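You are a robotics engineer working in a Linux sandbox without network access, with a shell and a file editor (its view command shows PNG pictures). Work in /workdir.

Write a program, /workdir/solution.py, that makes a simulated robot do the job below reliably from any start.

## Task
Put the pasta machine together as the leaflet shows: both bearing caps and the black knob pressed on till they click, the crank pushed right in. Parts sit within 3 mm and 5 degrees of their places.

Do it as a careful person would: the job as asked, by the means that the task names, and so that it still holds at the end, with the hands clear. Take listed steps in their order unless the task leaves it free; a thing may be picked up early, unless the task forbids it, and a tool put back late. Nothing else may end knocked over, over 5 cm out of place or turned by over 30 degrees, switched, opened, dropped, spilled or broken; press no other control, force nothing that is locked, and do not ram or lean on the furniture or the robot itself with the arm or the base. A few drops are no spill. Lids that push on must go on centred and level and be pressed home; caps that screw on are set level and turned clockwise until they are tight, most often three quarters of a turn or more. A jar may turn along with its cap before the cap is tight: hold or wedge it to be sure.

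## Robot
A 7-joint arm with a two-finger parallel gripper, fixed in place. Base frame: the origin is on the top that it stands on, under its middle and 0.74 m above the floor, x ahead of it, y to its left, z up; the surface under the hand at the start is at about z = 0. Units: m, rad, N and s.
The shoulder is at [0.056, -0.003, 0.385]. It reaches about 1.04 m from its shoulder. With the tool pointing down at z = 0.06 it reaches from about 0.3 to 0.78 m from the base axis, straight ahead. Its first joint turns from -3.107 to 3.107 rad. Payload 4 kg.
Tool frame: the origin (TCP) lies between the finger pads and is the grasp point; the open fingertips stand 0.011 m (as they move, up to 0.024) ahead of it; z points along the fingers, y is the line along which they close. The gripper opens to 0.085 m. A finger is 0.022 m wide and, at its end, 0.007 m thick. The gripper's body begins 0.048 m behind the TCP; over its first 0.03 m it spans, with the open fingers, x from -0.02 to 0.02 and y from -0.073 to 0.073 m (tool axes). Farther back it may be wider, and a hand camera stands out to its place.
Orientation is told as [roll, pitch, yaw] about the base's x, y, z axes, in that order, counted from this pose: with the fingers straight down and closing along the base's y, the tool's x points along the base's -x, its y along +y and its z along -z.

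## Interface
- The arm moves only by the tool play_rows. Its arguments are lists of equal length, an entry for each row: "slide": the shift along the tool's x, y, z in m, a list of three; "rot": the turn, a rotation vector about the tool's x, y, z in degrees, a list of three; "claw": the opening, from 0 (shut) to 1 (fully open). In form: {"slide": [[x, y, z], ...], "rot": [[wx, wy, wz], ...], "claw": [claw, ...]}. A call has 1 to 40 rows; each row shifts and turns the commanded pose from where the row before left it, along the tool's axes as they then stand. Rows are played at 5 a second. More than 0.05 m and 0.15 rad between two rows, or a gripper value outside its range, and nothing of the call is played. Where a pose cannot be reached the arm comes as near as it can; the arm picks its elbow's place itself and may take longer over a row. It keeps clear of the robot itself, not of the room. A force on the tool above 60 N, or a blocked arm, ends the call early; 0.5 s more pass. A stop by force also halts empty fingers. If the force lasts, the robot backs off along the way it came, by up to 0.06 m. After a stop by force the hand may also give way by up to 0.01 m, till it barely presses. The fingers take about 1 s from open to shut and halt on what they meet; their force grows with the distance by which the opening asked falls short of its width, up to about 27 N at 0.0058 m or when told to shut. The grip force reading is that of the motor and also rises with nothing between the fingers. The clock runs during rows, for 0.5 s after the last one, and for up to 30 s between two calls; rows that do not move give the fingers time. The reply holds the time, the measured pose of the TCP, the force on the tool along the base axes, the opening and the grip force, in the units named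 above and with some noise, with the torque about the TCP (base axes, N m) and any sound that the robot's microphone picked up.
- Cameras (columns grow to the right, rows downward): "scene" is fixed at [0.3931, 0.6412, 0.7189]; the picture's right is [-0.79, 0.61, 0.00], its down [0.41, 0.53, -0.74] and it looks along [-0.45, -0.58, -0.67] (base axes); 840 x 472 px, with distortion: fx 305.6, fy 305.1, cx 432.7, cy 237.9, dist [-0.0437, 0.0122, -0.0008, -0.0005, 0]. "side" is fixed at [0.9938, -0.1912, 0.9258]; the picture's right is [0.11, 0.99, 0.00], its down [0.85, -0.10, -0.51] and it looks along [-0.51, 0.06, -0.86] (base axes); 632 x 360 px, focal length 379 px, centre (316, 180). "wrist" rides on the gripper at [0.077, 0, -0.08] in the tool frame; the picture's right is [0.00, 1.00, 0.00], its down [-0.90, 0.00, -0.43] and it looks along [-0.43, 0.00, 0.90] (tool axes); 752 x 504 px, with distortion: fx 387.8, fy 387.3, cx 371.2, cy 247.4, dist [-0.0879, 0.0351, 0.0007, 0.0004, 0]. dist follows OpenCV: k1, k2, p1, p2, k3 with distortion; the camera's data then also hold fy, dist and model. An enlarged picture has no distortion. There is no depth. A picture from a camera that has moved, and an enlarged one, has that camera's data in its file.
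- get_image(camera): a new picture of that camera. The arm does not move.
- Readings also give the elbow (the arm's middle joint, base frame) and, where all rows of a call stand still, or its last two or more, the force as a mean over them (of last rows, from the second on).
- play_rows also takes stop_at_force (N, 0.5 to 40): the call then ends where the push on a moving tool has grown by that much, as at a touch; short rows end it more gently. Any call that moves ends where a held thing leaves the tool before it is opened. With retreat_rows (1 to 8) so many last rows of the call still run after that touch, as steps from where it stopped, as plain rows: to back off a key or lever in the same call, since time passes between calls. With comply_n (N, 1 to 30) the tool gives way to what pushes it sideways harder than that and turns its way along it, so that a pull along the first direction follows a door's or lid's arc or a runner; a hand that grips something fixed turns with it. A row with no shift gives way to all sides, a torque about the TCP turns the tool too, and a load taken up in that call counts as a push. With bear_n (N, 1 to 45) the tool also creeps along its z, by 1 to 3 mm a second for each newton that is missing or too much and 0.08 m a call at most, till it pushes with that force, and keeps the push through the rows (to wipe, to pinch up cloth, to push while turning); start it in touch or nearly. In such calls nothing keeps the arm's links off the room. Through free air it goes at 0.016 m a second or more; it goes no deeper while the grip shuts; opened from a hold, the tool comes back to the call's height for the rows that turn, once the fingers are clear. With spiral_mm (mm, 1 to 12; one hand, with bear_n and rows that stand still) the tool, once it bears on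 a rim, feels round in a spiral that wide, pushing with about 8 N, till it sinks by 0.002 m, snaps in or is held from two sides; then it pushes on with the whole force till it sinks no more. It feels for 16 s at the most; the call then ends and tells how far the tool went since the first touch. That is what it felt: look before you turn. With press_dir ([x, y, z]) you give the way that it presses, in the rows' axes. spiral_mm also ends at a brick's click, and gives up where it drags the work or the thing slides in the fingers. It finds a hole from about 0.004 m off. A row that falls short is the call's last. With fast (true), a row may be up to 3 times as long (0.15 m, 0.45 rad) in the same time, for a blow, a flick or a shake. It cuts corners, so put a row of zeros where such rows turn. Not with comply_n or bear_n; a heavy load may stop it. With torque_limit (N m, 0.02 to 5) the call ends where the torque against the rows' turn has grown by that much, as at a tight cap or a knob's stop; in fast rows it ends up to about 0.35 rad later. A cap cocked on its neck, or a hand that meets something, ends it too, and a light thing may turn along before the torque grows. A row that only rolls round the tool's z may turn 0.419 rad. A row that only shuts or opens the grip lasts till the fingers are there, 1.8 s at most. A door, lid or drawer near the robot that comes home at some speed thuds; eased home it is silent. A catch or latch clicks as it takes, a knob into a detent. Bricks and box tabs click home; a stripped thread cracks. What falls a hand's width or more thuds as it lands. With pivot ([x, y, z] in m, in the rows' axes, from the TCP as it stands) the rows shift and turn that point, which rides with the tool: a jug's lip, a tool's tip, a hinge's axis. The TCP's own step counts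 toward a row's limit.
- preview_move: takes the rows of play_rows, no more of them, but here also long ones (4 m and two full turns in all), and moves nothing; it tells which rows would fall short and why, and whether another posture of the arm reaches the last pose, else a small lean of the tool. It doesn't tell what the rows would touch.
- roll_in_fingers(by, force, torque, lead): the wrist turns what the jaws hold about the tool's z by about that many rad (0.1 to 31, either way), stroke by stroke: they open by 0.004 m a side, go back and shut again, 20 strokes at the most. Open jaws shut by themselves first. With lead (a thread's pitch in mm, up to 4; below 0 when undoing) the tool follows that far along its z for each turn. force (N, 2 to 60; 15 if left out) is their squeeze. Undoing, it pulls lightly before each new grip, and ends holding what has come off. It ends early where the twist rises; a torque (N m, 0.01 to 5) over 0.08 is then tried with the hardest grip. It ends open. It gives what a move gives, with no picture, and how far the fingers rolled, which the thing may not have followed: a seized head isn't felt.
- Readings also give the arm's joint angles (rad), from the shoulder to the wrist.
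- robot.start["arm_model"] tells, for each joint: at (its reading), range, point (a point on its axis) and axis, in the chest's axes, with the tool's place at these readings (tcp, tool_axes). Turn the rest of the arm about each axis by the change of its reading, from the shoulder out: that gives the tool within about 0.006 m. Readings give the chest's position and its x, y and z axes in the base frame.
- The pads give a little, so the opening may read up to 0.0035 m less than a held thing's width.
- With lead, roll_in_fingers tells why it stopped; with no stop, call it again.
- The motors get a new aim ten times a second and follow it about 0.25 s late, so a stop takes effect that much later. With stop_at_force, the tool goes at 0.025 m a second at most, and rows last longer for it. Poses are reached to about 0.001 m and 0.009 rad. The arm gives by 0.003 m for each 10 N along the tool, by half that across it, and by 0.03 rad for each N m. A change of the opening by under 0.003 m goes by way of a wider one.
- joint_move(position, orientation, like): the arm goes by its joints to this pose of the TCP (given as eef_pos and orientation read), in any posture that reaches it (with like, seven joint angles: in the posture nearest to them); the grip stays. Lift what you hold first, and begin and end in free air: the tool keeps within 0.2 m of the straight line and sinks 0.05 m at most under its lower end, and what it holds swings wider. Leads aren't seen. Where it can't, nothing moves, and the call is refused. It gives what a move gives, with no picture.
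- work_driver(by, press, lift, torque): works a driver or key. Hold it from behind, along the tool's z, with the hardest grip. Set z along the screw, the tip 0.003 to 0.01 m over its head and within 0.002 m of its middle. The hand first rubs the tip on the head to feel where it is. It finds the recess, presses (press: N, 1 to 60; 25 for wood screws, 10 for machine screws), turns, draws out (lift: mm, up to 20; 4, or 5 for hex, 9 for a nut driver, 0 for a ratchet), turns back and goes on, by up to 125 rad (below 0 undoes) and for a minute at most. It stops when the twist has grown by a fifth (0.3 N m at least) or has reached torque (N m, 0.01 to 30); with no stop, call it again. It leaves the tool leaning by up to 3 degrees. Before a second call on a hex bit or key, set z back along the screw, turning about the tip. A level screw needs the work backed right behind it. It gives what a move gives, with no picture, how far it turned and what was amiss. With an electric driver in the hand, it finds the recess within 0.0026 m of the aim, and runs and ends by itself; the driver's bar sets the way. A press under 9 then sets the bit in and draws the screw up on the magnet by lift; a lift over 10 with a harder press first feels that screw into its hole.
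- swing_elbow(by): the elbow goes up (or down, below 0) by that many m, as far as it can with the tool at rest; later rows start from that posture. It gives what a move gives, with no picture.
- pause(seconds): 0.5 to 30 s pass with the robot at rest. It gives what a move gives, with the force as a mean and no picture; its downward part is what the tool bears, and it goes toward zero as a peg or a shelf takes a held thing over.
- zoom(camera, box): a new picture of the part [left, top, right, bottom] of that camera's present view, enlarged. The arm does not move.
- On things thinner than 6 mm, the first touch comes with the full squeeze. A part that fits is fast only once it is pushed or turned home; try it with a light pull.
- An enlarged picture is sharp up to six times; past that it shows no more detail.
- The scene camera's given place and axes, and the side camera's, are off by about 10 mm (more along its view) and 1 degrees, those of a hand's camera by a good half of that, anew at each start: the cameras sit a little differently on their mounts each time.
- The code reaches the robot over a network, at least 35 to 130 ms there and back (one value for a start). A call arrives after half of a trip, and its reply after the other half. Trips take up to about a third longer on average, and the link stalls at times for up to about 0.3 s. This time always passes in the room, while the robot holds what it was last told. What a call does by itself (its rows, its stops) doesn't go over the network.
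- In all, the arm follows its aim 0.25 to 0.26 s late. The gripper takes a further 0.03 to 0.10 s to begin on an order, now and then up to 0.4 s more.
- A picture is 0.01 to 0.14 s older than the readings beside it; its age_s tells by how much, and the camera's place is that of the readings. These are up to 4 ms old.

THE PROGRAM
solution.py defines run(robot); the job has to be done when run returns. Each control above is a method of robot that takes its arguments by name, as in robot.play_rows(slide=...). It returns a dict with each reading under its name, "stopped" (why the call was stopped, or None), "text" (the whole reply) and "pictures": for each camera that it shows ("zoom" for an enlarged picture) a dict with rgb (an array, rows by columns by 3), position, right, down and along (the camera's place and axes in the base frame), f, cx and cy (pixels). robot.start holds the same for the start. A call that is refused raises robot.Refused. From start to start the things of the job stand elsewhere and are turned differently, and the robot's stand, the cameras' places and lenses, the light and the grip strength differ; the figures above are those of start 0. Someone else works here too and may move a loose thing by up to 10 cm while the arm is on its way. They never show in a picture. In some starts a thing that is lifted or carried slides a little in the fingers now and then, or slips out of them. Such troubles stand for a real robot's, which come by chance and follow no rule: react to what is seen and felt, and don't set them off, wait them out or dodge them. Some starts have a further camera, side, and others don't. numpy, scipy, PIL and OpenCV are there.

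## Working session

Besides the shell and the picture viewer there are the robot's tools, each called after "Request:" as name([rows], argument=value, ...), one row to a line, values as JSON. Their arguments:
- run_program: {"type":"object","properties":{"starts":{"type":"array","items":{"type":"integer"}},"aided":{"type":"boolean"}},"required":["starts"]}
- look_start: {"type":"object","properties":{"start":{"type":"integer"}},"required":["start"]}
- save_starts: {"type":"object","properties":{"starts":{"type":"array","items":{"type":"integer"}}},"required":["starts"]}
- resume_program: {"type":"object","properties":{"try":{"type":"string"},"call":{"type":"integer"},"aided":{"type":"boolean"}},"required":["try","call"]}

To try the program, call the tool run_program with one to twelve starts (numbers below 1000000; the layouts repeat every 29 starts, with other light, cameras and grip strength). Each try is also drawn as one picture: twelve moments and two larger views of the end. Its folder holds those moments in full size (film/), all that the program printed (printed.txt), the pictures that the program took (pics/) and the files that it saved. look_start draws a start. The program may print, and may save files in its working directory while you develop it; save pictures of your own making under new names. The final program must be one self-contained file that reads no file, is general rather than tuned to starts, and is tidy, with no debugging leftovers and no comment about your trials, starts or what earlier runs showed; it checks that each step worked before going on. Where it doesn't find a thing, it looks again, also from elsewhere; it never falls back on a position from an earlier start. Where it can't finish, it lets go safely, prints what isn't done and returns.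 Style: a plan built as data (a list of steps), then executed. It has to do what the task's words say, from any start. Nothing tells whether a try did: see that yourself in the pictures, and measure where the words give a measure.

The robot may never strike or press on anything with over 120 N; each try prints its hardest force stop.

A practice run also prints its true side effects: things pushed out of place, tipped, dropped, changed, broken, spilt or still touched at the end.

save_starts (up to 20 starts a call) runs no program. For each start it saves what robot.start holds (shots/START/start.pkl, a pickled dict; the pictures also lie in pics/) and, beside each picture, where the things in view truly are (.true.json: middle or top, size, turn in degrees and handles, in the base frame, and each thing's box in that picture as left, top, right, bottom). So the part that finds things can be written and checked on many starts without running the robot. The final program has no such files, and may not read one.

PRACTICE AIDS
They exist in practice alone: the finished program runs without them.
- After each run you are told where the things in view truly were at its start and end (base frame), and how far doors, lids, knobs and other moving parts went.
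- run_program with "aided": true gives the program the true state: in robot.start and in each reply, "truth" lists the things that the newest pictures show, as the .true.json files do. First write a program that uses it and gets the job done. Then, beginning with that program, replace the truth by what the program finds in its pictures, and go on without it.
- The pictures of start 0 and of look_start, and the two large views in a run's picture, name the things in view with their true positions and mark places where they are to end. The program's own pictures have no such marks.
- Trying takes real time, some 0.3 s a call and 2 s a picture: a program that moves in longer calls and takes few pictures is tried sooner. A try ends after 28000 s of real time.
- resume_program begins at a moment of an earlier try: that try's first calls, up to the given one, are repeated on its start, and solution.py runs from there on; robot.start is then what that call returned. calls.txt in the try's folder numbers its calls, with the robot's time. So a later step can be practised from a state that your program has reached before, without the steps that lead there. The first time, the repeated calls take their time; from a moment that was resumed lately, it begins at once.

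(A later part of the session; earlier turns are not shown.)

```bash
cd /workdir && cat src/10_head.py src/20_shapes.py
```

```text
"""Puts the pasta machine together in the order of its leaflet.

Things are found by matching models of their edges to the hand camera's pictures.
Poses are 4 x 4 matrices in metres; the models' dimensions are written in millimetres.
"""
import contextlib
import functools
import itertools
from dataclasses import dataclass

import cv2
import numpy as np
from numpy.linalg import inv, norm
from scipy.ndimage import convolve1d, gaussian_filter
from scipy.spatial import ConvexHull, cKDTree
from scipy.spatial.transform import Rotation

MM = 1e-3
X, Y, Z = 0, 1, 2
UP = np.array([0.0, 0.0, 1.0])


class Trouble(Exception):
    """Something did not go as planned."""


class Slip(Trouble):
    """A held part has left the fingers."""


class NoWay(Trouble):
    """A move cannot be made."""


# ---------------------------------------------------------------- poses

def pose(place=(0, 0, 0), axes=np.eye(3)):
    T = np.eye(4)
    T[:3, :3], T[:3, 3] = axes, place
    return T


def shift(x=0.0, y=0.0, z=0.0):
    return pose(np.array([x, y, z]) * MM)


def turn(axis, degrees):
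    T, a, b = np.eye(4), (axis + 1) % 3, (axis + 2) % 3
    cos, sin = np.cos(np.radians(degrees)), np.sin(np.radians(degrees))
    T[a, a], T[a, b], T[b, a], T[b, b] = cos, -sin, sin, cos
    return T


def from_vector(v):
    """The pose with this shift and rotation vector, or a stack of such poses."""
    T = np.zeros((*v.shape[:-1], 4, 4))
    T[..., :3, :3], T[..., :3, 3], T[..., 3, 3] = Rotation.from_rotvec(v[..., 3:]).as_matrix(), v[..., :3], 1
    return T


def to_vector(T):
    return np.r_[T[:3, 3], Rotation.from_matrix(T[:3, :3]).as_rotvec()]


def carry(T, points):
    return points @ T[:3, :3].T + T[:3, 3]


def apart(A, B):
    """Distance in mm and angle in degrees between two poses."""
    v = to_vector(inv(A) @ B)
    return norm(v[:3]) / MM, np.degrees(norm(v[3:]))


def between(A, B, share):
    v = to_vector(inv(A) @ B)
    return A @ from_vector(v * share)


def bearing(direction):
    return np.degrees(np.arctan2(direction[Y], direction[X]))


def flat(T):
    """The pose on the table that has the same place and heading."""
    return pose(T[:3, 3] * [1, 1, 0]) @ turn(Z, bearing(T[:3, X]))


def spread(x, y, z, roll, pitch, yaw):
    """Standard deviations of a pose, given in mm and degrees."""
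    return np.r_[np.array([x, y, z]) * MM, np.radians([roll, pitch, yaw])]


def directions(count):
    """Unit vectors spread evenly over all directions."""
    z, around = 1 - (2 * np.arange(count) + 1) / count, np.arange(count) * np.pi * (3 - 5 ** 0.5)
    return np.c_[np.sqrt(1 - z * z)[:, None] * np.c_[np.cos(around), np.sin(around)], z]


def wrap(angle):
    return (angle + np.pi) % (2 * np.pi) - np.pi


# ---------------------------------------------------------------- shapes

def box(x0, x1, y0, y1, z0, z1, rounding=0.0):
    corners = np.array(list(itertools.product((x0, x1), (y0, y1), (z0, z1))), float)
    if not rounding:
        return corners
    fan = np.array([c for c in itertools.product(range(5), repeat=3) if sum(c) == 4], float)
    fan /= norm(fan, axis=1)[:, None]
    side = np.sign(corners - corners.mean(0))
    return (corners[:, None] + rounding * side[:, None] * (fan - 1)).reshape(-1, 3)


def ring(axis, a, b, at, radius):
    t = np.linspace(0, 2 * np.pi, 24, endpoint=False)
    return np.insert(np.c_[a + radius * np.cos(t), b + radius * np.sin(t)], axis, at, axis=1)


def rod(axis, a, b, *profile):
    return np.vstack([ring(axis, a, b, at, radius) for at, radius in profile])


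def both_ends(*solids):
    return [solid * [side, 1, 1] for solid in solids for side in (-1, 1)]


def both_sides(*solids):
    return [solid * [1, side, 1] for solid in solids for side in (-1, 1)]


def skin(solids, step=8.0):
    """Points over convex solids, for checking clearances."""
    points = []
    for solid in solids:
        corners = solid[::1 + len(solid) // 17]
        points += [np.linspace(a, b, int(norm(b - a) / step) + 2) for a, b in itertools.combinations(corners, 2)]
    points = np.vstack([*solids, *points])
    return points[np.unique(np.round(points / (step / 2)), axis=0, return_index=True)[1]] * MM


def planes_of(solid):
    faces = ConvexHull(solid * MM).equations
    return faces[np.unique(faces.round(5), axis=0, return_index=True)[1]]


def outside(planes, points):
    """About how far outside a convex solid each point is."""
    return (points @ planes[:, :3].T + planes[:, 3]).max(1)


def passage(planes, eye, rays):
    """Where rays from the eye enter and leave a convex solid, as shares of their length."""
    slope = rays @ planes[:, :3].T + 1e-12
    cut = -(planes @ np.r_[eye, 1] + 1e-5) / slope
    return np.where(slope < 0, cut, 0).max(1), np.where(slope > 0, cut, np.inf).min(1)


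class Shape:
    """Convex solids less a hollow, with their edges and outlines on their faces. `painted` solids show the colour."""

    def __init__(self, colour, solids, outlines=(), painted=None, hollow=None, creased=True):
        self.colour, self.solids = colour, solids
        self.planes, self.hollow = [planes_of(solid) for solid in solids], None if hollow is None else planes_of(hollow)
        self.paint = skin([solid - np.clip(0.5 * (solid - solid.mean(0)), -5, 5) for solid in painted or solids])
        edges = []
        for index, points in enumerate(solids):
            hull = ConvexHull(points * MM)
            faces = hull.equations
            for f, neighbours in enumerate(hull.neighbors):
                for corner, g in enumerate(neighbours):
                    if g > f and faces[f, :3] @ faces[g, :3] < 0.9999:
                        ends = hull.points[np.delete(hull.simplices[f], corner)]
                        edges.append((*ends, faces[f], faces[g], index))
        for points, normal in outlines:
            face = np.r_[normal, -points[0] @ normal * MM]
            edges += [(a * MM, b * MM, face, face, -1) for a, b in zip(points, np.roll(points, 1, 0))]
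        self.start, self.end, self.left, self.right, self.owner = map(np.array, zip(*edges))
        self.sharp = creased & (np.sum(self.left[:, :3] * self.right[:, :3], 1) < 0.8) | (self.owner < 0)
        self.skin = skin(solids)
        self.boxes = np.array([[points.min(0), points.max(0)] for points in solids]) * MM
        self.corners = box(*np.c_[self.boxes[:, 0].min(0), self.boxes[:, 1].max(0)].ravel())
        self.middle = self.corners.mean(0)
        self.hull = np.vstack(solids)[ConvexHull(np.vstack(solids)).vertices] * MM

    def sight(self, eye, points, owner=None):
        """What share of the way from the eye to each point is clear of the shape, all in the shape's own axes."""
        rays, clear = points - eye, np.ones(len(points))
        for index, (planes, limits) in enumerate(zip(self.planes, self.boxes)):
            slab = (limits[:, None] - eye) / (rays + 1e-12)
            near = np.flatnonzero(slab.min(0).max(1) < np.minimum(slab.max(0).min(1), clear))
            if owner is not None:
                near = near[owner[near] != index]
            enter, leave = passage(planes, eye, rays[near])
            if self.hollow is not None:
                into, out = passage(self.hollow, eye, rays[near])
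                enter = np.where((into <= enter) & (enter < out), out, enter)
            clear[near] = np.where(enter < np.minimum(leave, clear[near]), enter, clear[near])
        return clear

    def hides(self, eye, points, owner=None):
        return (1 - self.sight(eye, points, owner)) * norm(points - eye, axis=1) > 0.4 * MM

    def visible_edges(self, eye, step):
        """Points along the edges that the eye sees, their directions, and which are contours."""
        left, right = self.left @ np.r_[eye, 1] > 0, self.right @ np.r_[eye, 1] > 0
        seen = np.flatnonzero((left ^ right) | (left & right & self.sharp))
        lengths = norm(self.end[seen] - self.start[seen], axis=1)
        total = np.cumsum(lengths)
        at = np.arange(step / 2, total[-1], step)
        i = np.searchsorted(total, at)
        edge = seen[i]
        along = (self.end[edge] - self.start[edge]) / lengths[i, None]
        points = self.end[edge] - along * (total[i] - at)[:, None]
        free = ~self.hides(eye, points, self.owner[edge])
        return points[free], along[free], (left ^ right)[edge][free]

    def distance(self, points, limit):
        """About how near the points come to the shape, up to `limit`."""
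        points = points[np.all((points > self.corners[0] - limit) & (points < self.corners[-1] + limit), 1)]
        for planes, (low, high) in zip(self.planes, self.boxes):
            beyond = np.maximum(low - points, points - high)
            to_box = norm(np.maximum(beyond, 0), axis=1) + np.minimum(beyond.max(1), 0)
            near = to_box < limit
            if near.any():
                gaps = np.maximum(to_box[near], outside(planes, points[near]))
                if self.hollow is not None:
                    gaps = np.maximum(gaps, -outside(self.hollow, points[near]))
                limit = min(limit, gaps.min())
        return limit


def frame_shape():
    """The origin is on the table between the cheeks; +x is the crank's side and -y the front."""
    red = [box(-142.7, -100.4, -21.8, 21.8, 50, 94.6, 4),
           *both_ends(box(76.3, 92, -35.8, 35.8, 10.1, 65.9), box(76.3, 92, -8.1, 8.1, 65.9, 114.7),
                      *both_sides(box(76.3, 92, 18.9, 35.8, 65.9, 114.7)), box(91.9, 100.9, -37.6, 37.6, 9.9, 114.7, 2.7))]
    steel = [box(-104.8, 104.8, -99.6, 59.6, 0, 10.1, 2.1), *both_sides(box(-59.6, 59.6, 29.1, 32.9, 9, 11.8, 1.3)),
             rod(Z, -125, 0, (94.6, 3.9), (105, 3.9), (106.6, 3.1)), rod(X, -13.5, 95, (100.9, 13), (124.3, 13), (125, 11.8)),
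             *both_ends(box(79.5, 98.8, -83.8, -35.8, 52.9, 65), rod(Z, 89, -72, (65, 3.9), (80.7, 3.9), (82.9, 2.8)))]
    label = np.array([[-44.9, -93, 10.1], [44.9, -93, 10.1], [44.9, -77.2, 10.1], [-44.9, -77.2, 10.1]])
    return Shape('red', red + steel, [(label, UP), (ring(X, -13.5, 95, 125, 5.2), np.eye(3)[X])], painted=red)


def tray_shape():
    def level(z, radius):
        corner = ring(Z, 0, 0, z, radius)[:7] + [68.3, 22.5, 0]
        return np.vstack([corner, corner[::-1] * [-1, 1, 1], corner * [-1, -1, 1], corner[::-1] * [1, -1, 1]])
    body = np.vstack([level(0, 2.4), level(0.9, 4.3), level(2.8, 5.3), level(18.7, 5.3), level(19.7, 4.7)])
    return Shape('green', [body], [(level(19.7, 2.9), UP), (level(3, 2.5), UP)],
                 hollow=np.vstack([level(2.4, 2.9), level(99, 2.9)]))


def scraper_shape():
    blade = np.vstack([box(-74, 74, -8, 8, 0, 10), box(-74, 74, -2.4, 2.4, 0, 16.4)])
    block = np.vstack([box(76.6, 90.8, -4.8, 4.8, 1.5, 23.9), box(76.6, 90.8, -3.4, 3.4, 0, 1.5)])
    return Shape('pale', [blade, box(-76.6, 76.6, -4.5, 4.5, 1.5, 13.8), *both_ends(block)])


def roller_shape():
    return Shape('pale', [rod(X, 0, 0, (-74.6, 12.5), (74.6, 12.5)),
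                          *both_ends(rod(X, 0, 0, (74.6, 4.9), (88.9, 4.9), (90.8, 3.9)))])


def cap_shape():
    leg = np.vstack([box(-7, 7, 8.8, 18.2, 2.9, 13.9), box(-7, 7, 10, 16.9, 0, 2.9)])
    return Shape('black', [box(-7.6, 7.6, -26.8, 26.8, 13.9, 29.9, 1.3), *both_sides(leg),
                           rod(Z, 0, 0, (29.9, 3.8), (39.8, 3.8), (41.9, 2.6))])


def hopper_shape():
    slope = ((17.9, 0), (26.9, 45.9))
    side = np.array([[x, y - wall, z] for x in (-69.1, 69.1) for y, z in slope for wall in (0, 2.7)])
    end = np.array([[x, y * s, z] for x in (69.1, 71.9) for y, z in slope for s in (-1, 1)])
    holes = [(hole, UP) for hole in both_ends(ring(Z, 84.1, 0, 23.7, 4.5))]
    return Shape('pale', [*both_sides(side), *both_ends(end, box(71.9, 95, -12, 12, 18.2, 23.7))], holes)


def lid_shape():
    return Shape('orange', [box(-72.8, 72.8, -27.7, 27.7, 7.2, 10.4), box(-67.5, 67.5, -20.6, 20.6, 0, 7.2),
                            rod(Z, 0, 0, (10.4, 7.7), (17.2, 7.7)),
                            rod(Z, 0, 0, (17.2, 7.7), (19.6, 10.9), (30.6, 10.9), (32, 10.2))])


def noodle_shape():
    holes = [(hole, side * UP) for z, side in ((32.5, 1), (25, -1)) for hole in both_ends(ring(Z, 88.9, 0, z, 4.6))]
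    red = both_ends(box(66.5, 74.8, -23.7, 23.7, 0, 50.6, 2.8))
    steel = [box(-66.5, 66.5, -21.3, 21.3, 20, 35.8), *both_sides(box(-67, 67, 21.3, 24, 0, 44.5)),
             *both_ends(box(74.8, 99.8, -10.9, 10.9, 25, 32.5))]
    return Shape('red', red + steel, holes, painted=both_ends(box(66.5, 74.8, -23.7, 23.7, 40, 50.6)))


def crank_shape():
    """The tip is at the origin, the shaft lies along +x and the arm along +y."""
    def bend(x, y, start):
        angles = np.linspace(start, start + 90, 5)
        return np.vstack([carry(pose((x, y, 0)) @ turn(Z, angle), ring(Y, 5.2, 0, 0, 4.9)) for angle in angles])
    steel = [rod(X, 0, 0, (0, 3.9), (0.9, 4.9), (54, 4.9)), rod(Y, 55.8, 0, (2, 4.9), (66, 4.9)),
             rod(X, 67.9, 0, (58, 4.9), (69, 4.9)), bend(50.6, 5.2, -90), bend(61, 62.7, 90)]
    handle = rod(X, 67.9, 0, (68.4, 7.8), (101.6, 11), (124.2, 9.1), (125.6, 7.8))
    return Shape('pale', [*steel, handle], painted=steel, creased=False)


def knob_shape():
    return Shape('black', [rod(Z, 0, 0, (0, 16), (18.4, 16), (19.6, 15.3))], 3 * [(ring(Z, 0, 0, 0, 4.1), -UP)])


def roller_rest_shape():
    posts = both_sides(box(47, 63, 13.5, 19.5, 7.6, 13.3), box(47, 63, 40.5, 46.5, 7.6, 13.3))
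    return Shape('wood', [box(-47, 47, -6, 6, 0, 7.6), *both_ends(box(47, 63, -55, 55, 0, 7.6), *posts)])


def leaflet_shape():
    """A card that leans back on a prop; the origin is the middle of its foot."""
    def strip(x0, x1, low, high):
        return np.array([[x, 153 * up + back, 265 * up] for x in (x0, x1) for up in (low, high) for back in (0, 2)])
    prism = np.array([[x, y, z] for x in (-210, 210) for y, z in ((0, 0), (153, 265), (193, 0))])
    return Shape('pale', [prism], painted=[strip(-210, 210, 0, 0.04), *both_ends(strip(195, 210, 0, 1))])


def stand_shape():
    """The robot's own foot, plate and pole."""
    return Shape('black', [box(-96, 118, -134, 218, 66, 98), rod(Z, 0, 40, (0, 110), (66, 110)),
                           rod(Z, 60, 0, (98, 50), (440, 50)), rod(Z, -56, 178, (98, 32), (1200, 32))])


def finger_reach(gap):
    """How far the fingertips stand ahead of the TCP at this opening; both in mm."""
    return min(24.0, np.sqrt(57 ** 2 - (gap / 2 - 5) ** 2) - 32)


def hand_solids(gap):
    """The fingers with their linkage, the hand's body, its camera and the wrist, in tool axes."""
    def slab(half_width, *outline):
        return np.array([[x, y, z] for x in (-half_width, half_width) for y, z in outline])
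    y, tip = gap / 2, finger_reach(gap)
    finger = slab(11, (y, tip), (y + 7, tip), (y + 13, tip - 30), (y + 13, tip - 38), (y, tip - 38))
    knuckle = slab(14, (y, tip - 38), (y + 15, tip - 34), (y + 32, tip - 48), (y + 32, tip - 57))
    outer = slab(17, (y + 19, tip - 51), (y + 32, tip - 51), (69, tip - 97), (55, tip - 106))
    inner = slab(19.5, (y + 2, tip - 42), (y + 13, tip - 42), (19, -78), (7, -78))
    return [*both_sides(finger, knuckle, outer, inner), box(-30, 30, -40, 40, -110, -63),
            box(-60, -30, -21, 21, -122, -76), box(66, 100, -18, 18, -110, -74),
            box(40, 92, -46, 46, -172, -140), rod(Z, 0, 0, (-350, 47), (-110, 45))]
```

```bash
cd /workdir && cat src/30_vision.py src/40_arm.py src/50_find.py
```

```text
# ---------------------------------------------------------------- matching shapes to pictures

CAMERA_AT, CAMERA_TILT = np.array([77, 0, -80]) * MM, 25.4
BORDER = 20

# How far a pose may be off: in the axes of the table, of the hand, and of a part's seat.
STANDING_STILL, ON_TABLE = spread(1, 1, 0.05, 0.01, 0.01, 0.4), spread(6, 6, 0.2, 0.1, 0.1, 4)
HELD_STILL, IN_HAND = spread(0.5, 0.5, 0.3, 0.4, 0.3, 0.4), spread(5, 0.7, 5, 1.5, 8, 1.5)
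SITTING, ASKEW = spread(1, 1, 1, 1, 1, 1), spread(4, 4, 6, 4, 4, 4)


class Picture:
    """A picture of the hand's camera, freed of distortion. `mount` corrects the camera's stated pose."""

    def __init__(self, data, tool, gap, mount):
        u, _, v = np.linalg.svd(np.array([data['right'], data['down'], data['along']]).T)
        self.stated = pose(carry(tool, CAMERA_AT), u @ v)
        self.pose = self.stated @ mount
        lens = np.array([[data['f'], 0, data['cx'] - 0.5], [0, data.get('fy', data['f']), data['cy'] - 0.5], [0, 0, 1]])
        self.lens = lens + BORDER * np.outer([1, 1, 0], [0, 0, 1])
        height, width, _ = np.shape(data['rgb'])
        self.size = np.array([width, height]) + 2 * BORDER
        x, y = cv2.initUndistortRectifyMap(lens, np.array(data.get('dist', [0.0] * 5)), None, self.lens, self.size, cv2.CV_32F)
        self.rgb = cv2.remap(np.asarray(data['rgb']), x, y, cv2.INTER_LANCZOS4, borderMode=cv2.BORDER_REPLICATE)
        self.tones = cv2.GaussianBlur(np.sqrt(self.rgb.astype(np.float32) * 255), (0, 0), 0.8)
        self.free = np.pad(np.uint8((x > 3) & (x < width - 4) & (y > 3) & (y < height - 4))[3:-3, 3:-3], 3)
        for solid in hand_solids(gap)[:8]:
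            self.blank(carry(tool, solid * MM))

    @property
    def eye(self):
        return self.pose[:3, 3]

    @property
    def matrix(self):
        return self.lens @ inv(self.pose)[:3]

    def project(self, points):
        q = carry(self.matrix, points)
        return np.clip(q[..., :2] / np.maximum(q[..., 2:], MM), -5000, 5000)

    def blank(self, corners):
        """Leaves out the part of the picture that a convex solid covers."""
        outline = cv2.convexHull(self.project(corners).astype(np.int32))
        cv2.fillConvexPoly(self.free, outline, 0)
        cv2.polylines(self.free, [outline], True, 0, 13)

    def cover(self, shape, T):
        """The pixels that a shape at this pose covers."""
        mask = np.zeros_like(self.free)
        for solid in shape.solids:
            corners = carry(T, solid * MM)
            if ((corners - self.eye) @ self.pose[:3, 2]).min() > 0.02:
                cv2.fillConvexPoly(mask, cv2.convexHull(np.rint(self.project(corners)).astype(np.int32)), 1)
        return mask

    def depth(self, things):
        """For each pixel, how far ahead of the camera the table or one of the things is; and where it is a thing."""
        u, v = np.meshgrid(*(np.arange(1.5, size, 4) for size in self.size))
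        rays = np.c_[u.ravel(), v.ravel(), np.ones(u.size)] @ inv(self.matrix[:, :3]).T
        table = self.eye[Z] / np.maximum(-rays[:, Z], self.eye[Z])
        nearest = np.min([shape.sight(carry(inv(T), self.eye), carry(inv(T), self.eye + rays)) for shape, T in things], 0)
        table, nearest = (cv2.resize(np.float32(a).reshape(u.shape), self.size, interpolation=cv2.INTER_NEAREST)
                          for a in (table, nearest))
        return np.minimum(table, nearest), nearest < table

    def lookup(self, image, pixels, *layer):
        u = np.clip(np.rint(pixels).astype(int), 0, self.size - 1)
        return image[(*layer, u[..., 1], u[..., 0])]

    def edges_across(self, pixels, normals, reach):
        """Clearness and exact offset of the edges met at each half pixel along the normals."""
        steps = np.arange(-reach - 1, reach + 1.01, 0.5)
        profile = 0
        for side in (-2, -1, 0, 1, 2):
            line = pixels + side * normals[:, ::-1] * [-1, 1]
            at = (line[:, None] + steps[:, None] * normals[:, None]).astype(np.float32)
            profile = profile + cv2.remap(self.tones, at, None, cv2.INTER_LINEAR, borderMode=cv2.BORDER_REPLICATE) / 5
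        slope = norm(profile[:, 2:] - profile[:, :-2], axis=2)
        before, here, after = slope[:, :-2], slope[:, 1:-1], slope[:, 2:]
        strength = np.where((here >= before) & (here > after), here, 0) ** 2
        beside = 0.25 * (before - after) / np.minimum(before - 2 * here + after, -1e-6)
        return strength / (strength + 6 ** 2), steps[2:-2] + np.clip(beside, -0.25, 0.25)


def outline_in(picture, shape, T, others, step):
    """The shape's edge points that are in plain view, in base axes."""
    points, along, contour = shape.visible_edges(carry(inv(T), picture.eye), step)
    points, along = carry(T, points), along @ T[:3, :3].T
    seen = picture.lookup(picture.free, picture.project(points)) > 0
    for other, where in others:
        back = inv(where)
        seen[seen] = ~other.hides(carry(back, picture.eye), carry(back, points[seen]))
    if seen.sum() < 10:
        raise Trouble('it is out of sight')
    return points[seen], along[seen], contour[seen]


class Match:
    """The edges that a picture shows within `reach` pixels of where a shape's edges should be."""

    def __init__(self, picture, shape, T, others, reach):
        scale = picture.lens[0, 0] / norm(picture.eye - carry(T, shape.middle))
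        self.points, along, contour = outline_in(picture, shape, T, others, 5 / scale)
        self.worth = np.where(contour, 1, 0.4)
        pixels = picture.project(self.points)
        gradient = np.stack([picture.project(self.points + 1e-5 * axis) - pixels for axis in np.eye(3)], 2) / 1e-5
        tangent = np.einsum('nij,nj->ni', gradient, along)
        normal = tangent[:, ::-1] * [-1, 1] / (norm(tangent, axis=1)[:, None] + 1e-9)
        self.pull = np.einsum('ni,nij->nj', normal, gradient)
        self.clear, self.offsets = picture.edges_across(pixels, normal, reach)
        self.hit = ((self.clear > 0.2) & (np.abs(self.offsets) < max(1.2, 0.5 * MM * scale))).any(1)
        self.support = np.average(self.hit, weights=self.worth)
        self.evidence = self.worth @ (self.hit - np.where(contour, 0.5, 0.3))

    def backing(self, axes):
        """The support by the edges that fix a shift along x, or along y, whichever is less."""
        weights = self.worth[:, None] * (self.pull @ axes[:3, :2]) ** 2
        return (self.hit @ weights / weights.sum(0)).min()

    def rows(self, axes):
        """How far each edge point moves in the picture as the shape shifts along and turns about these axes."""
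        return np.c_[self.pull @ axes[:3, :3], np.cross(self.points - axes[:3, 3], self.pull) @ axes[:3, :3]]


def align(matches, rows, doubt, state, trials, blurs):
    """The step that best lays the edge points on edges, reached from each of the trial steps."""
    clear, offsets, worth = (np.concatenate([getattr(m, key) for m in matches]) for key in ('clear', 'offsets', 'worth'))
    point, middle = np.arange(len(rows)), clear.shape[1] // 2
    for blur in blurs:
        kernel = np.exp(-0.5 * (np.arange(-6 * int(blur + 1), 6 * int(blur + 1) + 1) / (2 * blur)) ** 2)
        mass, moment = (convolve1d(a, kernel, axis=1, mode='constant') for a in (clear, clear * offsets))
        for _ in range(5):
            at = np.clip(np.rint(2 * trials @ rows.T).astype(int) + middle, 0, 2 * middle)
            found = mass[point, at] + 1e-9
            weight = worth * found / (found + 0.3) / (1 + blur) ** 2
            normal = (rows.T * weight[:, None]) @ rows + np.diag(doubt ** -2.0)
            pull = (weight * moment[point, at] / found) @ rows - state / doubt ** 2
            trials = np.linalg.solve(normal, pull[..., None])[..., 0]
    fitness = np.log(found + 0.3) @ worth - 2 * np.sum(((state + trials) / doubt) ** 2, 1)
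    return trials[np.argmax(fitness)]


def refine(pictures, shape, T, others, axes, doubt, wide=True):
    """Moves the pose, within `doubt` about the given axes, till the edges match. Gives pose and support."""
    random, change = np.random.default_rng(0), np.eye(4)
    rounds = [(40, 80, 1.0, (4, 2.5, 1.5)), (14, 30, 0.3, (2.5, 1.5, 1))] if wide else []
    for reach, count, share, blurs in rounds + [(6, 1, 0, (1.5, 1)), (4, 1, 0, (1, 0.7))]:
        matches = [Match(picture, shape, axes @ change @ inv(axes) @ T, others, reach) for picture in pictures]
        trials = random.normal(size=(count, 6)) * doubt * share
        trials[0] = 0
        rows = np.vstack([match.rows(axes) for match in matches])
        change = from_vector(align(matches, rows, doubt, to_vector(change), trials, blurs)) @ change
    return axes @ change @ inv(axes) @ T, np.mean([match.support for match in matches])


def confirm(pictures, shape, T, others, axes, little, much):
    """The pose refined within `little` doubt, unless one within `much` fits better: the farther off, the more so."""
    near, near_support = refine(pictures, shape, T, others, axes, little, wide=False)
    far, far_support = refine(pictures, shape, T, others, axes, much)
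    distance, angle = apart(near @ inv(T) @ axes, far @ inv(T) @ axes)
    note('confirm', near_support, to_vector(inv(axes) @ near @ inv(T) @ axes), far_support, to_vector(inv(axes) @ far @ inv(T) @ axes))
    if 1.05 - far_support < 0.9 * np.exp(-(distance + 0.7 * angle) / 16) * (1.05 - near_support):
        return far, far_support
    return near, near_support


def calibrate(pictures, shape, T, others, mount):
    """Finds the pose of a shape on the table and the hand camera's true mount from several views."""
    poses = [refine([picture], shape, T, others, T, spread(7, 7, 7, 0.7, 0.7, 1.2))[0] for picture in pictures]
    doubt = np.r_[spread(20, 20, 0.1, 0.01, 0.01, 5), spread(5, 5, 8, 0.6, 0.6, 0.6)]
    for _ in range(4):
        matches = [Match(picture, shape, own, others, 5) for picture, own in zip(pictures, poses)]
        rows = np.vstack([np.c_[match.rows(T), -match.rows(picture.pose)] for picture, match in zip(pictures, matches)])
        state = np.r_[T[2, 3] * UP, np.cross(UP, -T[2, :3]), to_vector(mount)]
        if poses[0] is T:
            step = align(matches, rows, doubt, state, np.zeros((1, 12)), (1.5, 1, 0.7))
        else:
            offsets = np.concatenate([match.rows(T) @ to_vector(inv(T) @ own) for match, own in zip(matches, poses)])
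            step = np.linalg.solve(rows.T @ rows + np.diag(doubt ** -2.0), rows.T @ offsets - state / doubt ** 2)
        T, mount = T @ from_vector(step[:6]), mount @ from_vector(step[6:])
        poses = [T] * len(pictures)
        for picture in pictures:
            picture.pose = picture.stated @ mount
    return T, mount, min(match.support for match in matches)

# ---------------------------------------------------------------- the arm

SHOULDER = np.array([0.06, 0.0, 0.385])
UPPER_ARM, FOREARM, WRIST_TO_TCP = 0.4208, 0.3143, 0.3095
WRIST_RANGE, FOLDED = (0.256, 0.722), 0.2     # from the shoulder, and at least from the first joint's axis
JOINT_RANGE = np.array([[-2.6, 2.6], [-0.25, 2], [-3, 3], [0.1, 2.5], [-2.3, 2.3], [-1.95, 1.95], [-2.92, 2.92]])
STRAIGHT_WRIST = 0.25
TOOL_DOWN = turn(X, 180)


def wrist_of(T):
    return T[:3, 3] - WRIST_TO_TCP * T[:3, 2]


def joints_for(T, near=np.zeros(7)):
    """The joint angles that reach a tool pose with the elbow straight up, and the wrist twisted least from `near`."""
    x, y, z = wrist_of(T) - SHOULDER
    span = np.clip(norm([x, y, z]), 0.2, UPPER_ARM + FOREARM - 1e-4)
    elbow = np.arccos((span ** 2 - UPPER_ARM ** 2 - FOREARM ** 2) / (2 * UPPER_ARM * FOREARM))
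    lean = np.arctan2(np.hypot(x, y), z) - np.arctan2(FOREARM * np.sin(elbow), UPPER_ARM + FOREARM * np.cos(elbow))
    heading = np.arctan2(y, x)
    W = (turn(Z, np.degrees(heading)) @ turn(Y, np.degrees(lean + elbow)))[:3, :3].T @ T[:3, :3]
    twist, bend, roll = np.arctan2(-W[1, 2], W[0, 2]), np.arccos(np.clip(W[2, 2], -1, 1)), np.arctan2(W[2, 1], W[2, 0])
    if abs(wrap(twist - near[4])) > np.pi / 2:
        twist, bend, roll = twist + np.pi, -bend, roll + np.pi
    return np.array([heading, lean, 0, elbow, near[4] + wrap(twist - near[4]), bend, near[6] + wrap(roll - near[6])])


def tool_at(joints):
    heading, lean, swivel, elbow, twist, bend, roll = np.degrees(joints)
    return (pose(SHOULDER) @ turn(Z, heading) @ turn(Y, lean) @ turn(Z, -swivel) @ pose(UP * UPPER_ARM) @ turn(Y, elbow)
            @ pose(UP * FOREARM) @ turn(Z, -twist) @ turn(Y, bend) @ turn(Z, 180 - roll) @ pose(UP * WRIST_TO_TCP))


def forearm(T):
    """Points on the forearm as the arm reaches this tool pose."""
    heading, lean = joints_for(T)[:2]
    elbow = SHOULDER + UPPER_ARM * np.array([np.sin(lean) * np.cos(heading), np.sin(lean) * np.sin(heading), np.cos(lean)])
    return (np.linspace(wrist_of(T), elbow, 12)[:, None] + 0.055 * directions(24)).reshape(-1, 3)


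def postures(path, near=np.zeros(7)):
    """The joint angles at each pose of a path that the arm follows without a break."""
    found = []
    for T in path:
        joints = joints_for(T, near)
        if abs(joints[5]) < 0.1:
            joints[4], joints[6] = near[4], near[6] + wrap(joints[4] + joints[6] - near[4] - near[6])
        near = joints
        found.append(joints)
    return np.array(found)


def reachable(*path, leeway=0.0):
    """Whether the arm can take the first of these poses and go on through the others."""
    wrists = np.array([wrist_of(T) for T in path]) - SHOULDER
    spans, slack = norm(wrists, axis=1), leeway / 10
    if spans.min() < WRIST_RANGE[0] - slack or spans.max() > WRIST_RANGE[1] + slack or norm(wrists[:, :2], axis=1).min() < FOLDED - slack:
        return False
    joints = postures(path)
    twist, bend, roll = joints[:, 4:].T
    return (np.all((JOINT_RANGE[:, 0] - leeway <= joints) & (joints <= JOINT_RANGE[:, 1] + leeway))
            and np.all((np.abs(bend) > STRAIGHT_WRIST) | (np.abs(twist + roll) < JOINT_RANGE[6, 1] + leeway)))


def within_reach(T):
    """Whether the arm can come down to this pose from above."""
    return reachable(*(raised(T, T[Z, 3] + above) for above in (0.2, 0.15, 0.1, 0.06, 0.03)), T)


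def strain(T):
    """How awkward the wrist's posture is."""
    twist, bend, roll = joints_for(T)[4:]
    return abs(roll) / 3 + max(0, abs(twist) - 1) + 0.8 * np.clip((STRAIGHT_WRIST + 0.1 - bend) / 0.2, 0, 1)


def raised(T, height):
    """The pose lifted to at least this height, and drawn in or pushed out to stay within reach."""
    T = pose(UP * max(0.0, height - T[2, 3])) @ T
    x, y, z = wrist_of(T) - SHOULDER
    near, far = np.sqrt(np.maximum(np.square(WRIST_RANGE) - z * z, FOLDED ** 2))
    return pose(np.array([x, y, 0]) * (np.clip(np.hypot(x, y), near + 1e-4, far - 1e-4) / np.hypot(x, y) - 1)) @ T


def straight(A, B, step=20.0, angle=6.0):
    """Poses from A to B along a line, at most `step` mm and `angle` degrees apart."""
    distance, turned = apart(A, B)
    count = int(np.ceil(max(distance / step, turned / angle, 1e-6)))
    return [between(A, B, (i + 1) / count) for i in range(count)]


def swung(start, end):
    """The tool's poses as the joints turn evenly from one posture to another."""
    count = int(np.abs(end - start) @ [25, 25, 10, 20, 12, 12, 8]) + 2
    return [tool_at(joints) for joints in np.linspace(start, end, count)]


class Arm:
    """Moves the tool and keeps track of the pose that was last commanded."""

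    def __init__(self, robot):
        self.robot, self.clicked = robot, False
        self.read(robot.start)
        self.aim = self.tool
        self.claw = 1.0

    def read(self, reply):
        self.reply = reply
        self.tool = pose(reply['eef_pos'], Rotation.from_euler('xyz', reply['orientation']).as_matrix()) @ turn(Y, 180)
        self.joints, self.gap = np.array(reply['joint angles']), reply['finger_gap'] / MM
        self.listen(reply)

    def listen(self, reply):
        self.clicked |= any('heard' in line and 'snap' in line for line in reply['text'].splitlines())

    def call(self, control, goal, **arguments):
        """Tells whether the arm was stopped on its way to the goal."""
        try:
            self.read(getattr(self.robot, control)(**arguments))
        except self.robot.Refused as refusal:
            raise NoWay(f'the robot refused: {refusal}') from None
        stopped = self.reply['stopped']
        self.aim = self.tool if stopped else goal
        if stopped and 'left the tool' in stopped:
            raise Slip('it slipped out of the fingers')
        return bool(stopped)

    def play(self, path, **options):
        """Follows the poses. Tells whether the arm was stopped on the way."""
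        poses = []
        for T in path:
            poses += straight(poses[-1] if poses else self.aim, T, 45, 8)
        for first in range(0, len(poses), 40):
            part = poses[first:first + 40]
            steps = np.array([to_vector(inv(a) @ b) for a, b in zip([self.aim, *part], part)])
            if self.call('play_rows', part[-1], slide=steps[:, :3].tolist(), rot=np.degrees(steps[:, 3:]).tolist(),
                         claw=[self.claw] * len(part), **options):
                return True
        return False

    def check_arrival(self):
        if self.reply['stopped']:
            raise Trouble('the arm was ' + self.reply['stopped'].split(';')[0])
        if apart(self.tool, self.aim)[0] > 12:
            self.aim = self.tool
            raise Trouble('the arm fell short')

    def go(self, path):
        if path:
            self.play(path)
            self.check_arrival()

    def feel(self, goal, pace, force):
        """Goes straight to the goal, `pace` mm a row. Tells whether a touch stopped it."""
        return self.play(straight(self.aim, goal, pace, 1), stop_at_force=force)

    def settle(self, T, tolerance=0.5, tries=4):
        """Goes to a pose close by and nudges the tool till it is there."""
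        self.go(straight(self.aim, T, 8, 3))
        for _ in range(tries):
            distance, angle = apart(self.tool, T)
            if distance < tolerance and angle < 0.6 * tolerance:
                break
            self.aim = between(self.aim, self.tool, 0.7)
            self.go([T])

    def swing(self, posture):
        """Turns the joints evenly to a posture, in stages that each bend away little from a straight line."""
        stages = int(np.abs(posture - self.joints) @ [0.7, 0.5, 0.5, 0.5, 0.8, 0.8, 0]) + 1
        for joints in np.linspace(self.joints, posture, stages + 1)[1:]:
            T = tool_at(joints)
            angles = Rotation.from_matrix((T @ turn(Y, 180))[:3, :3]).as_euler('xyz')
            self.call('joint_move', T, position=T[:3, 3].tolist(), orientation=angles.tolist(), like=joints.tolist())
            self.check_arrival()

    def fingers(self, gap):
        claw = float(np.clip(gap / 85, 0, 1))
        if claw != self.claw:
            self.claw = claw
            self.play([self.aim])



# ---------------------------------------------------------------- finding things on the table

CELL, MARGIN = 4 * MM, 70
GRID_CORNER, GRID = np.array([-0.1, -0.8]), (275, 400)
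ROUGHLY_ON_TABLE = spread(4, 4, 1, 0.2, 0.2, 3)


def chroma(picture):
    """Logarithms of red over green, of blue over green, and of green."""
    red, green, blue = np.moveaxis(np.log(cv2.GaussianBlur(picture.rgb.astype(np.float32), (0, 0), 0.7) + 4), 2, 0)
    return np.dstack([red - green, blue - green, green])


def table_tint(picture):
    """The colour of the table before the robot, against which all other colours are told."""
    places = np.array([carry(pose(SHOULDER * [1, 1, 0]) @ turn(Z, bearing), np.array([distance, 0, 0]))
                       for distance in np.linspace(0.15, 0.35, 12) for bearing in range(-40, 40, 2)])
    pixels = picture.project(places)
    return np.median(picture.lookup(chroma(picture), pixels[picture.lookup(picture.free, pixels) > 0]), 0)[:2]


def colour_masks(picture, tint):
    """How surely each pixel has each of the parts' colours, from -1 to 1."""
    red, blue, light = np.moveaxis(chroma(picture) - np.float32([*tint, 0]), 2, 0)
    wood = (np.hypot(red, blue) < 0.07) & (picture.free > 0)
    light = light - np.median(light[wood] if wood.sum() > 2000 else light)
    grey = np.minimum(blue - red - 0.19, red + 0.38) / 0.06
    margins = {'pale': np.minimum(grey, (light + 0.55) / 0.15), 'black': np.minimum(grey, (-0.25 - light) / 0.15),
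               'green': (-0.33 - red) / 0.08, 'red': np.minimum(red - 0.3, red + 2 * blue - 0.3) / 0.1,
               'orange': np.minimum(red - blue - 0.17, 0.6 - red - 2 * blue) / 0.06}
    return {colour: np.clip(margin, -1, 1) for colour, margin in margins.items()}


def paint_and_halo(shape, rest):
    """Points that show the colour of a thing lying this way, and points just beside it that do not."""
    paint, bulk = carry(rest, shape.paint), carry(rest, shape.skin)
    beside = bulk[:, None] + ring(Z, 0, 0, 0, 8)[::3] * MM
    beside = beside[cKDTree(bulk[:, :2]).query(beside[..., :2])[0] > 6 * MM]
    beside = beside[cKDTree(paint).query(beside)[0] < 20 * MM]
    random = np.random.default_rng(0)
    return random.permutation(paint)[:120], random.permutation(beside)[:120]


class Survey:
    """Finds things in some pictures of the table, leaving out what is already accounted for."""

    def __init__(self, pictures, tint, known):
        self.pictures, self.known = pictures, []
        self.masks = {picture: colour_masks(picture, tint) for picture in pictures}
        self.open = {picture: picture.free.copy() for picture in pictures}
        self.layers = {}
        for shape, T in known:
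            self.account_for(shape, T)

    def account_for(self, shape, T):
        self.known.append((shape, T))
        self.layers.clear()
        for picture in self.pictures:
            self.open[picture][picture.cover(shape, T) > 0] = 0

    def layer(self, colour, level):
        """For each cell at this level above the table, how surely the pictures show the colour there."""
        if (colour, level) not in self.layers:
            cells = np.c_[[0, CELL, 0, 0], [CELL, 0, 0, 0], [*GRID_CORNER, level * CELL, 1]]
            votes, voters = 0, 1e-3
            for picture in self.pictures:
                seen, shown = (cv2.warpPerspective(image, picture.matrix @ cells, GRID[::-1], flags=cv2.WARP_INVERSE_MAP | way)
                               for image, way in ((self.open[picture], cv2.INTER_NEAREST),
                                                  (self.masks[picture][colour], cv2.INTER_LINEAR)))
                votes, voters = votes + seen * shown, voters + seen
            self.layers[colour, level] = np.pad(np.float32(votes / voters), MARGIN)
        return self.layers[colour, level]

    def guesses(self, shape, rest, span):
        """The few poses in which the thing would cover its colour best."""
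        def mean(points, yaw):
            cells = np.rint(carry(turn(Z, yaw), points) / CELL).astype(int) + [MARGIN, MARGIN, 0]
            return sum(self.layer(shape.colour, level)[i:i + rows, j:j + columns] for i, j, level in cells) / len(cells)
        rows, columns = GRID
        paint, halo = paint_and_halo(shape, rest)
        yaws = np.arange(0, span, max(3, 0.7 / norm(np.ptp(paint[:, :2], axis=0))))
        scores = np.array([mean(paint, yaw) for yaw in yaws])
        scores = np.where(scores > 0.2, scores - [mean(halo, yaw) for yaw in yaws], 0)
        for _ in range(4):
            k, i, j = np.unravel_index(scores.argmax(), scores.shape)
            if scores[k, i, j] > 0.4:
                yield pose([*(GRID_CORNER + CELL * np.array([i, j])), 0]) @ turn(Z, yaws[k]) @ rest
            scores[np.abs(wrap(np.radians(yaws - yaws[k]) * 360 / span)) < 0.5, max(i - 4, 0):i + 5, max(j - 4, 0):j + 5] = 0

    def showing(self, shape, T):
        """The pictures in which a good part of the thing is in view."""
        paint = carry(T, shape.paint)
        pictures = [p for p in self.pictures if p.lookup(self.open[p], p.project(paint)).mean() > 0.3]
        if not pictures:
            raise Trouble('it is out of sight')
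        return pictures

    def likeness(self, shape, T):
        """How well the pictures show the thing's colour and its outline at this pose, each from 0 to 1."""
        colours, edges = [], []
        for picture in self.showing(shape, T):
            pixels = picture.project(carry(T, shape.paint))
            pixels = pixels[picture.lookup(self.open[picture], pixels) > 0]
            colours.append(picture.lookup(self.masks[picture][shape.colour], pixels) > -0.3)
            match = Match(picture, shape, T, self.known, 4)
            inside = cv2.erode(picture.cover(shape, T), np.ones((5, 5), np.uint8))
            edges.append(match.hit[picture.lookup(inside, picture.project(match.points)) == 0])
        return np.concatenate(colours).mean(), np.concatenate(edges).mean()

    def find(self, shape, rests=(np.eye(4),), span=360):
        """Where the thing lies, in one of its ways of resting, or None."""
        best, found = 1.4, None
        for rank, rest in enumerate(rests):
            for T in self.guesses(shape, rest, span):
                with contextlib.suppress(Trouble):
                    pictures, middle = self.showing(shape, T), pose(carry(T, shape.middle))
                    T = refine(pictures, shape, T, self.known, middle, ROUGHLY_ON_TABLE)[0]
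                    colour, outline = self.likeness(shape, T)
                    merit = colour + outline - 0.15 / len(pictures) - 0.05 * rank
                    if merit > best and min(colour, outline) > 0.5:
                        best, found = merit, flat(T @ inv(rest)) @ rest
        note('find', shape.colour, best, found)
        if found is not None:
            self.account_for(shape, found)
        return found
```

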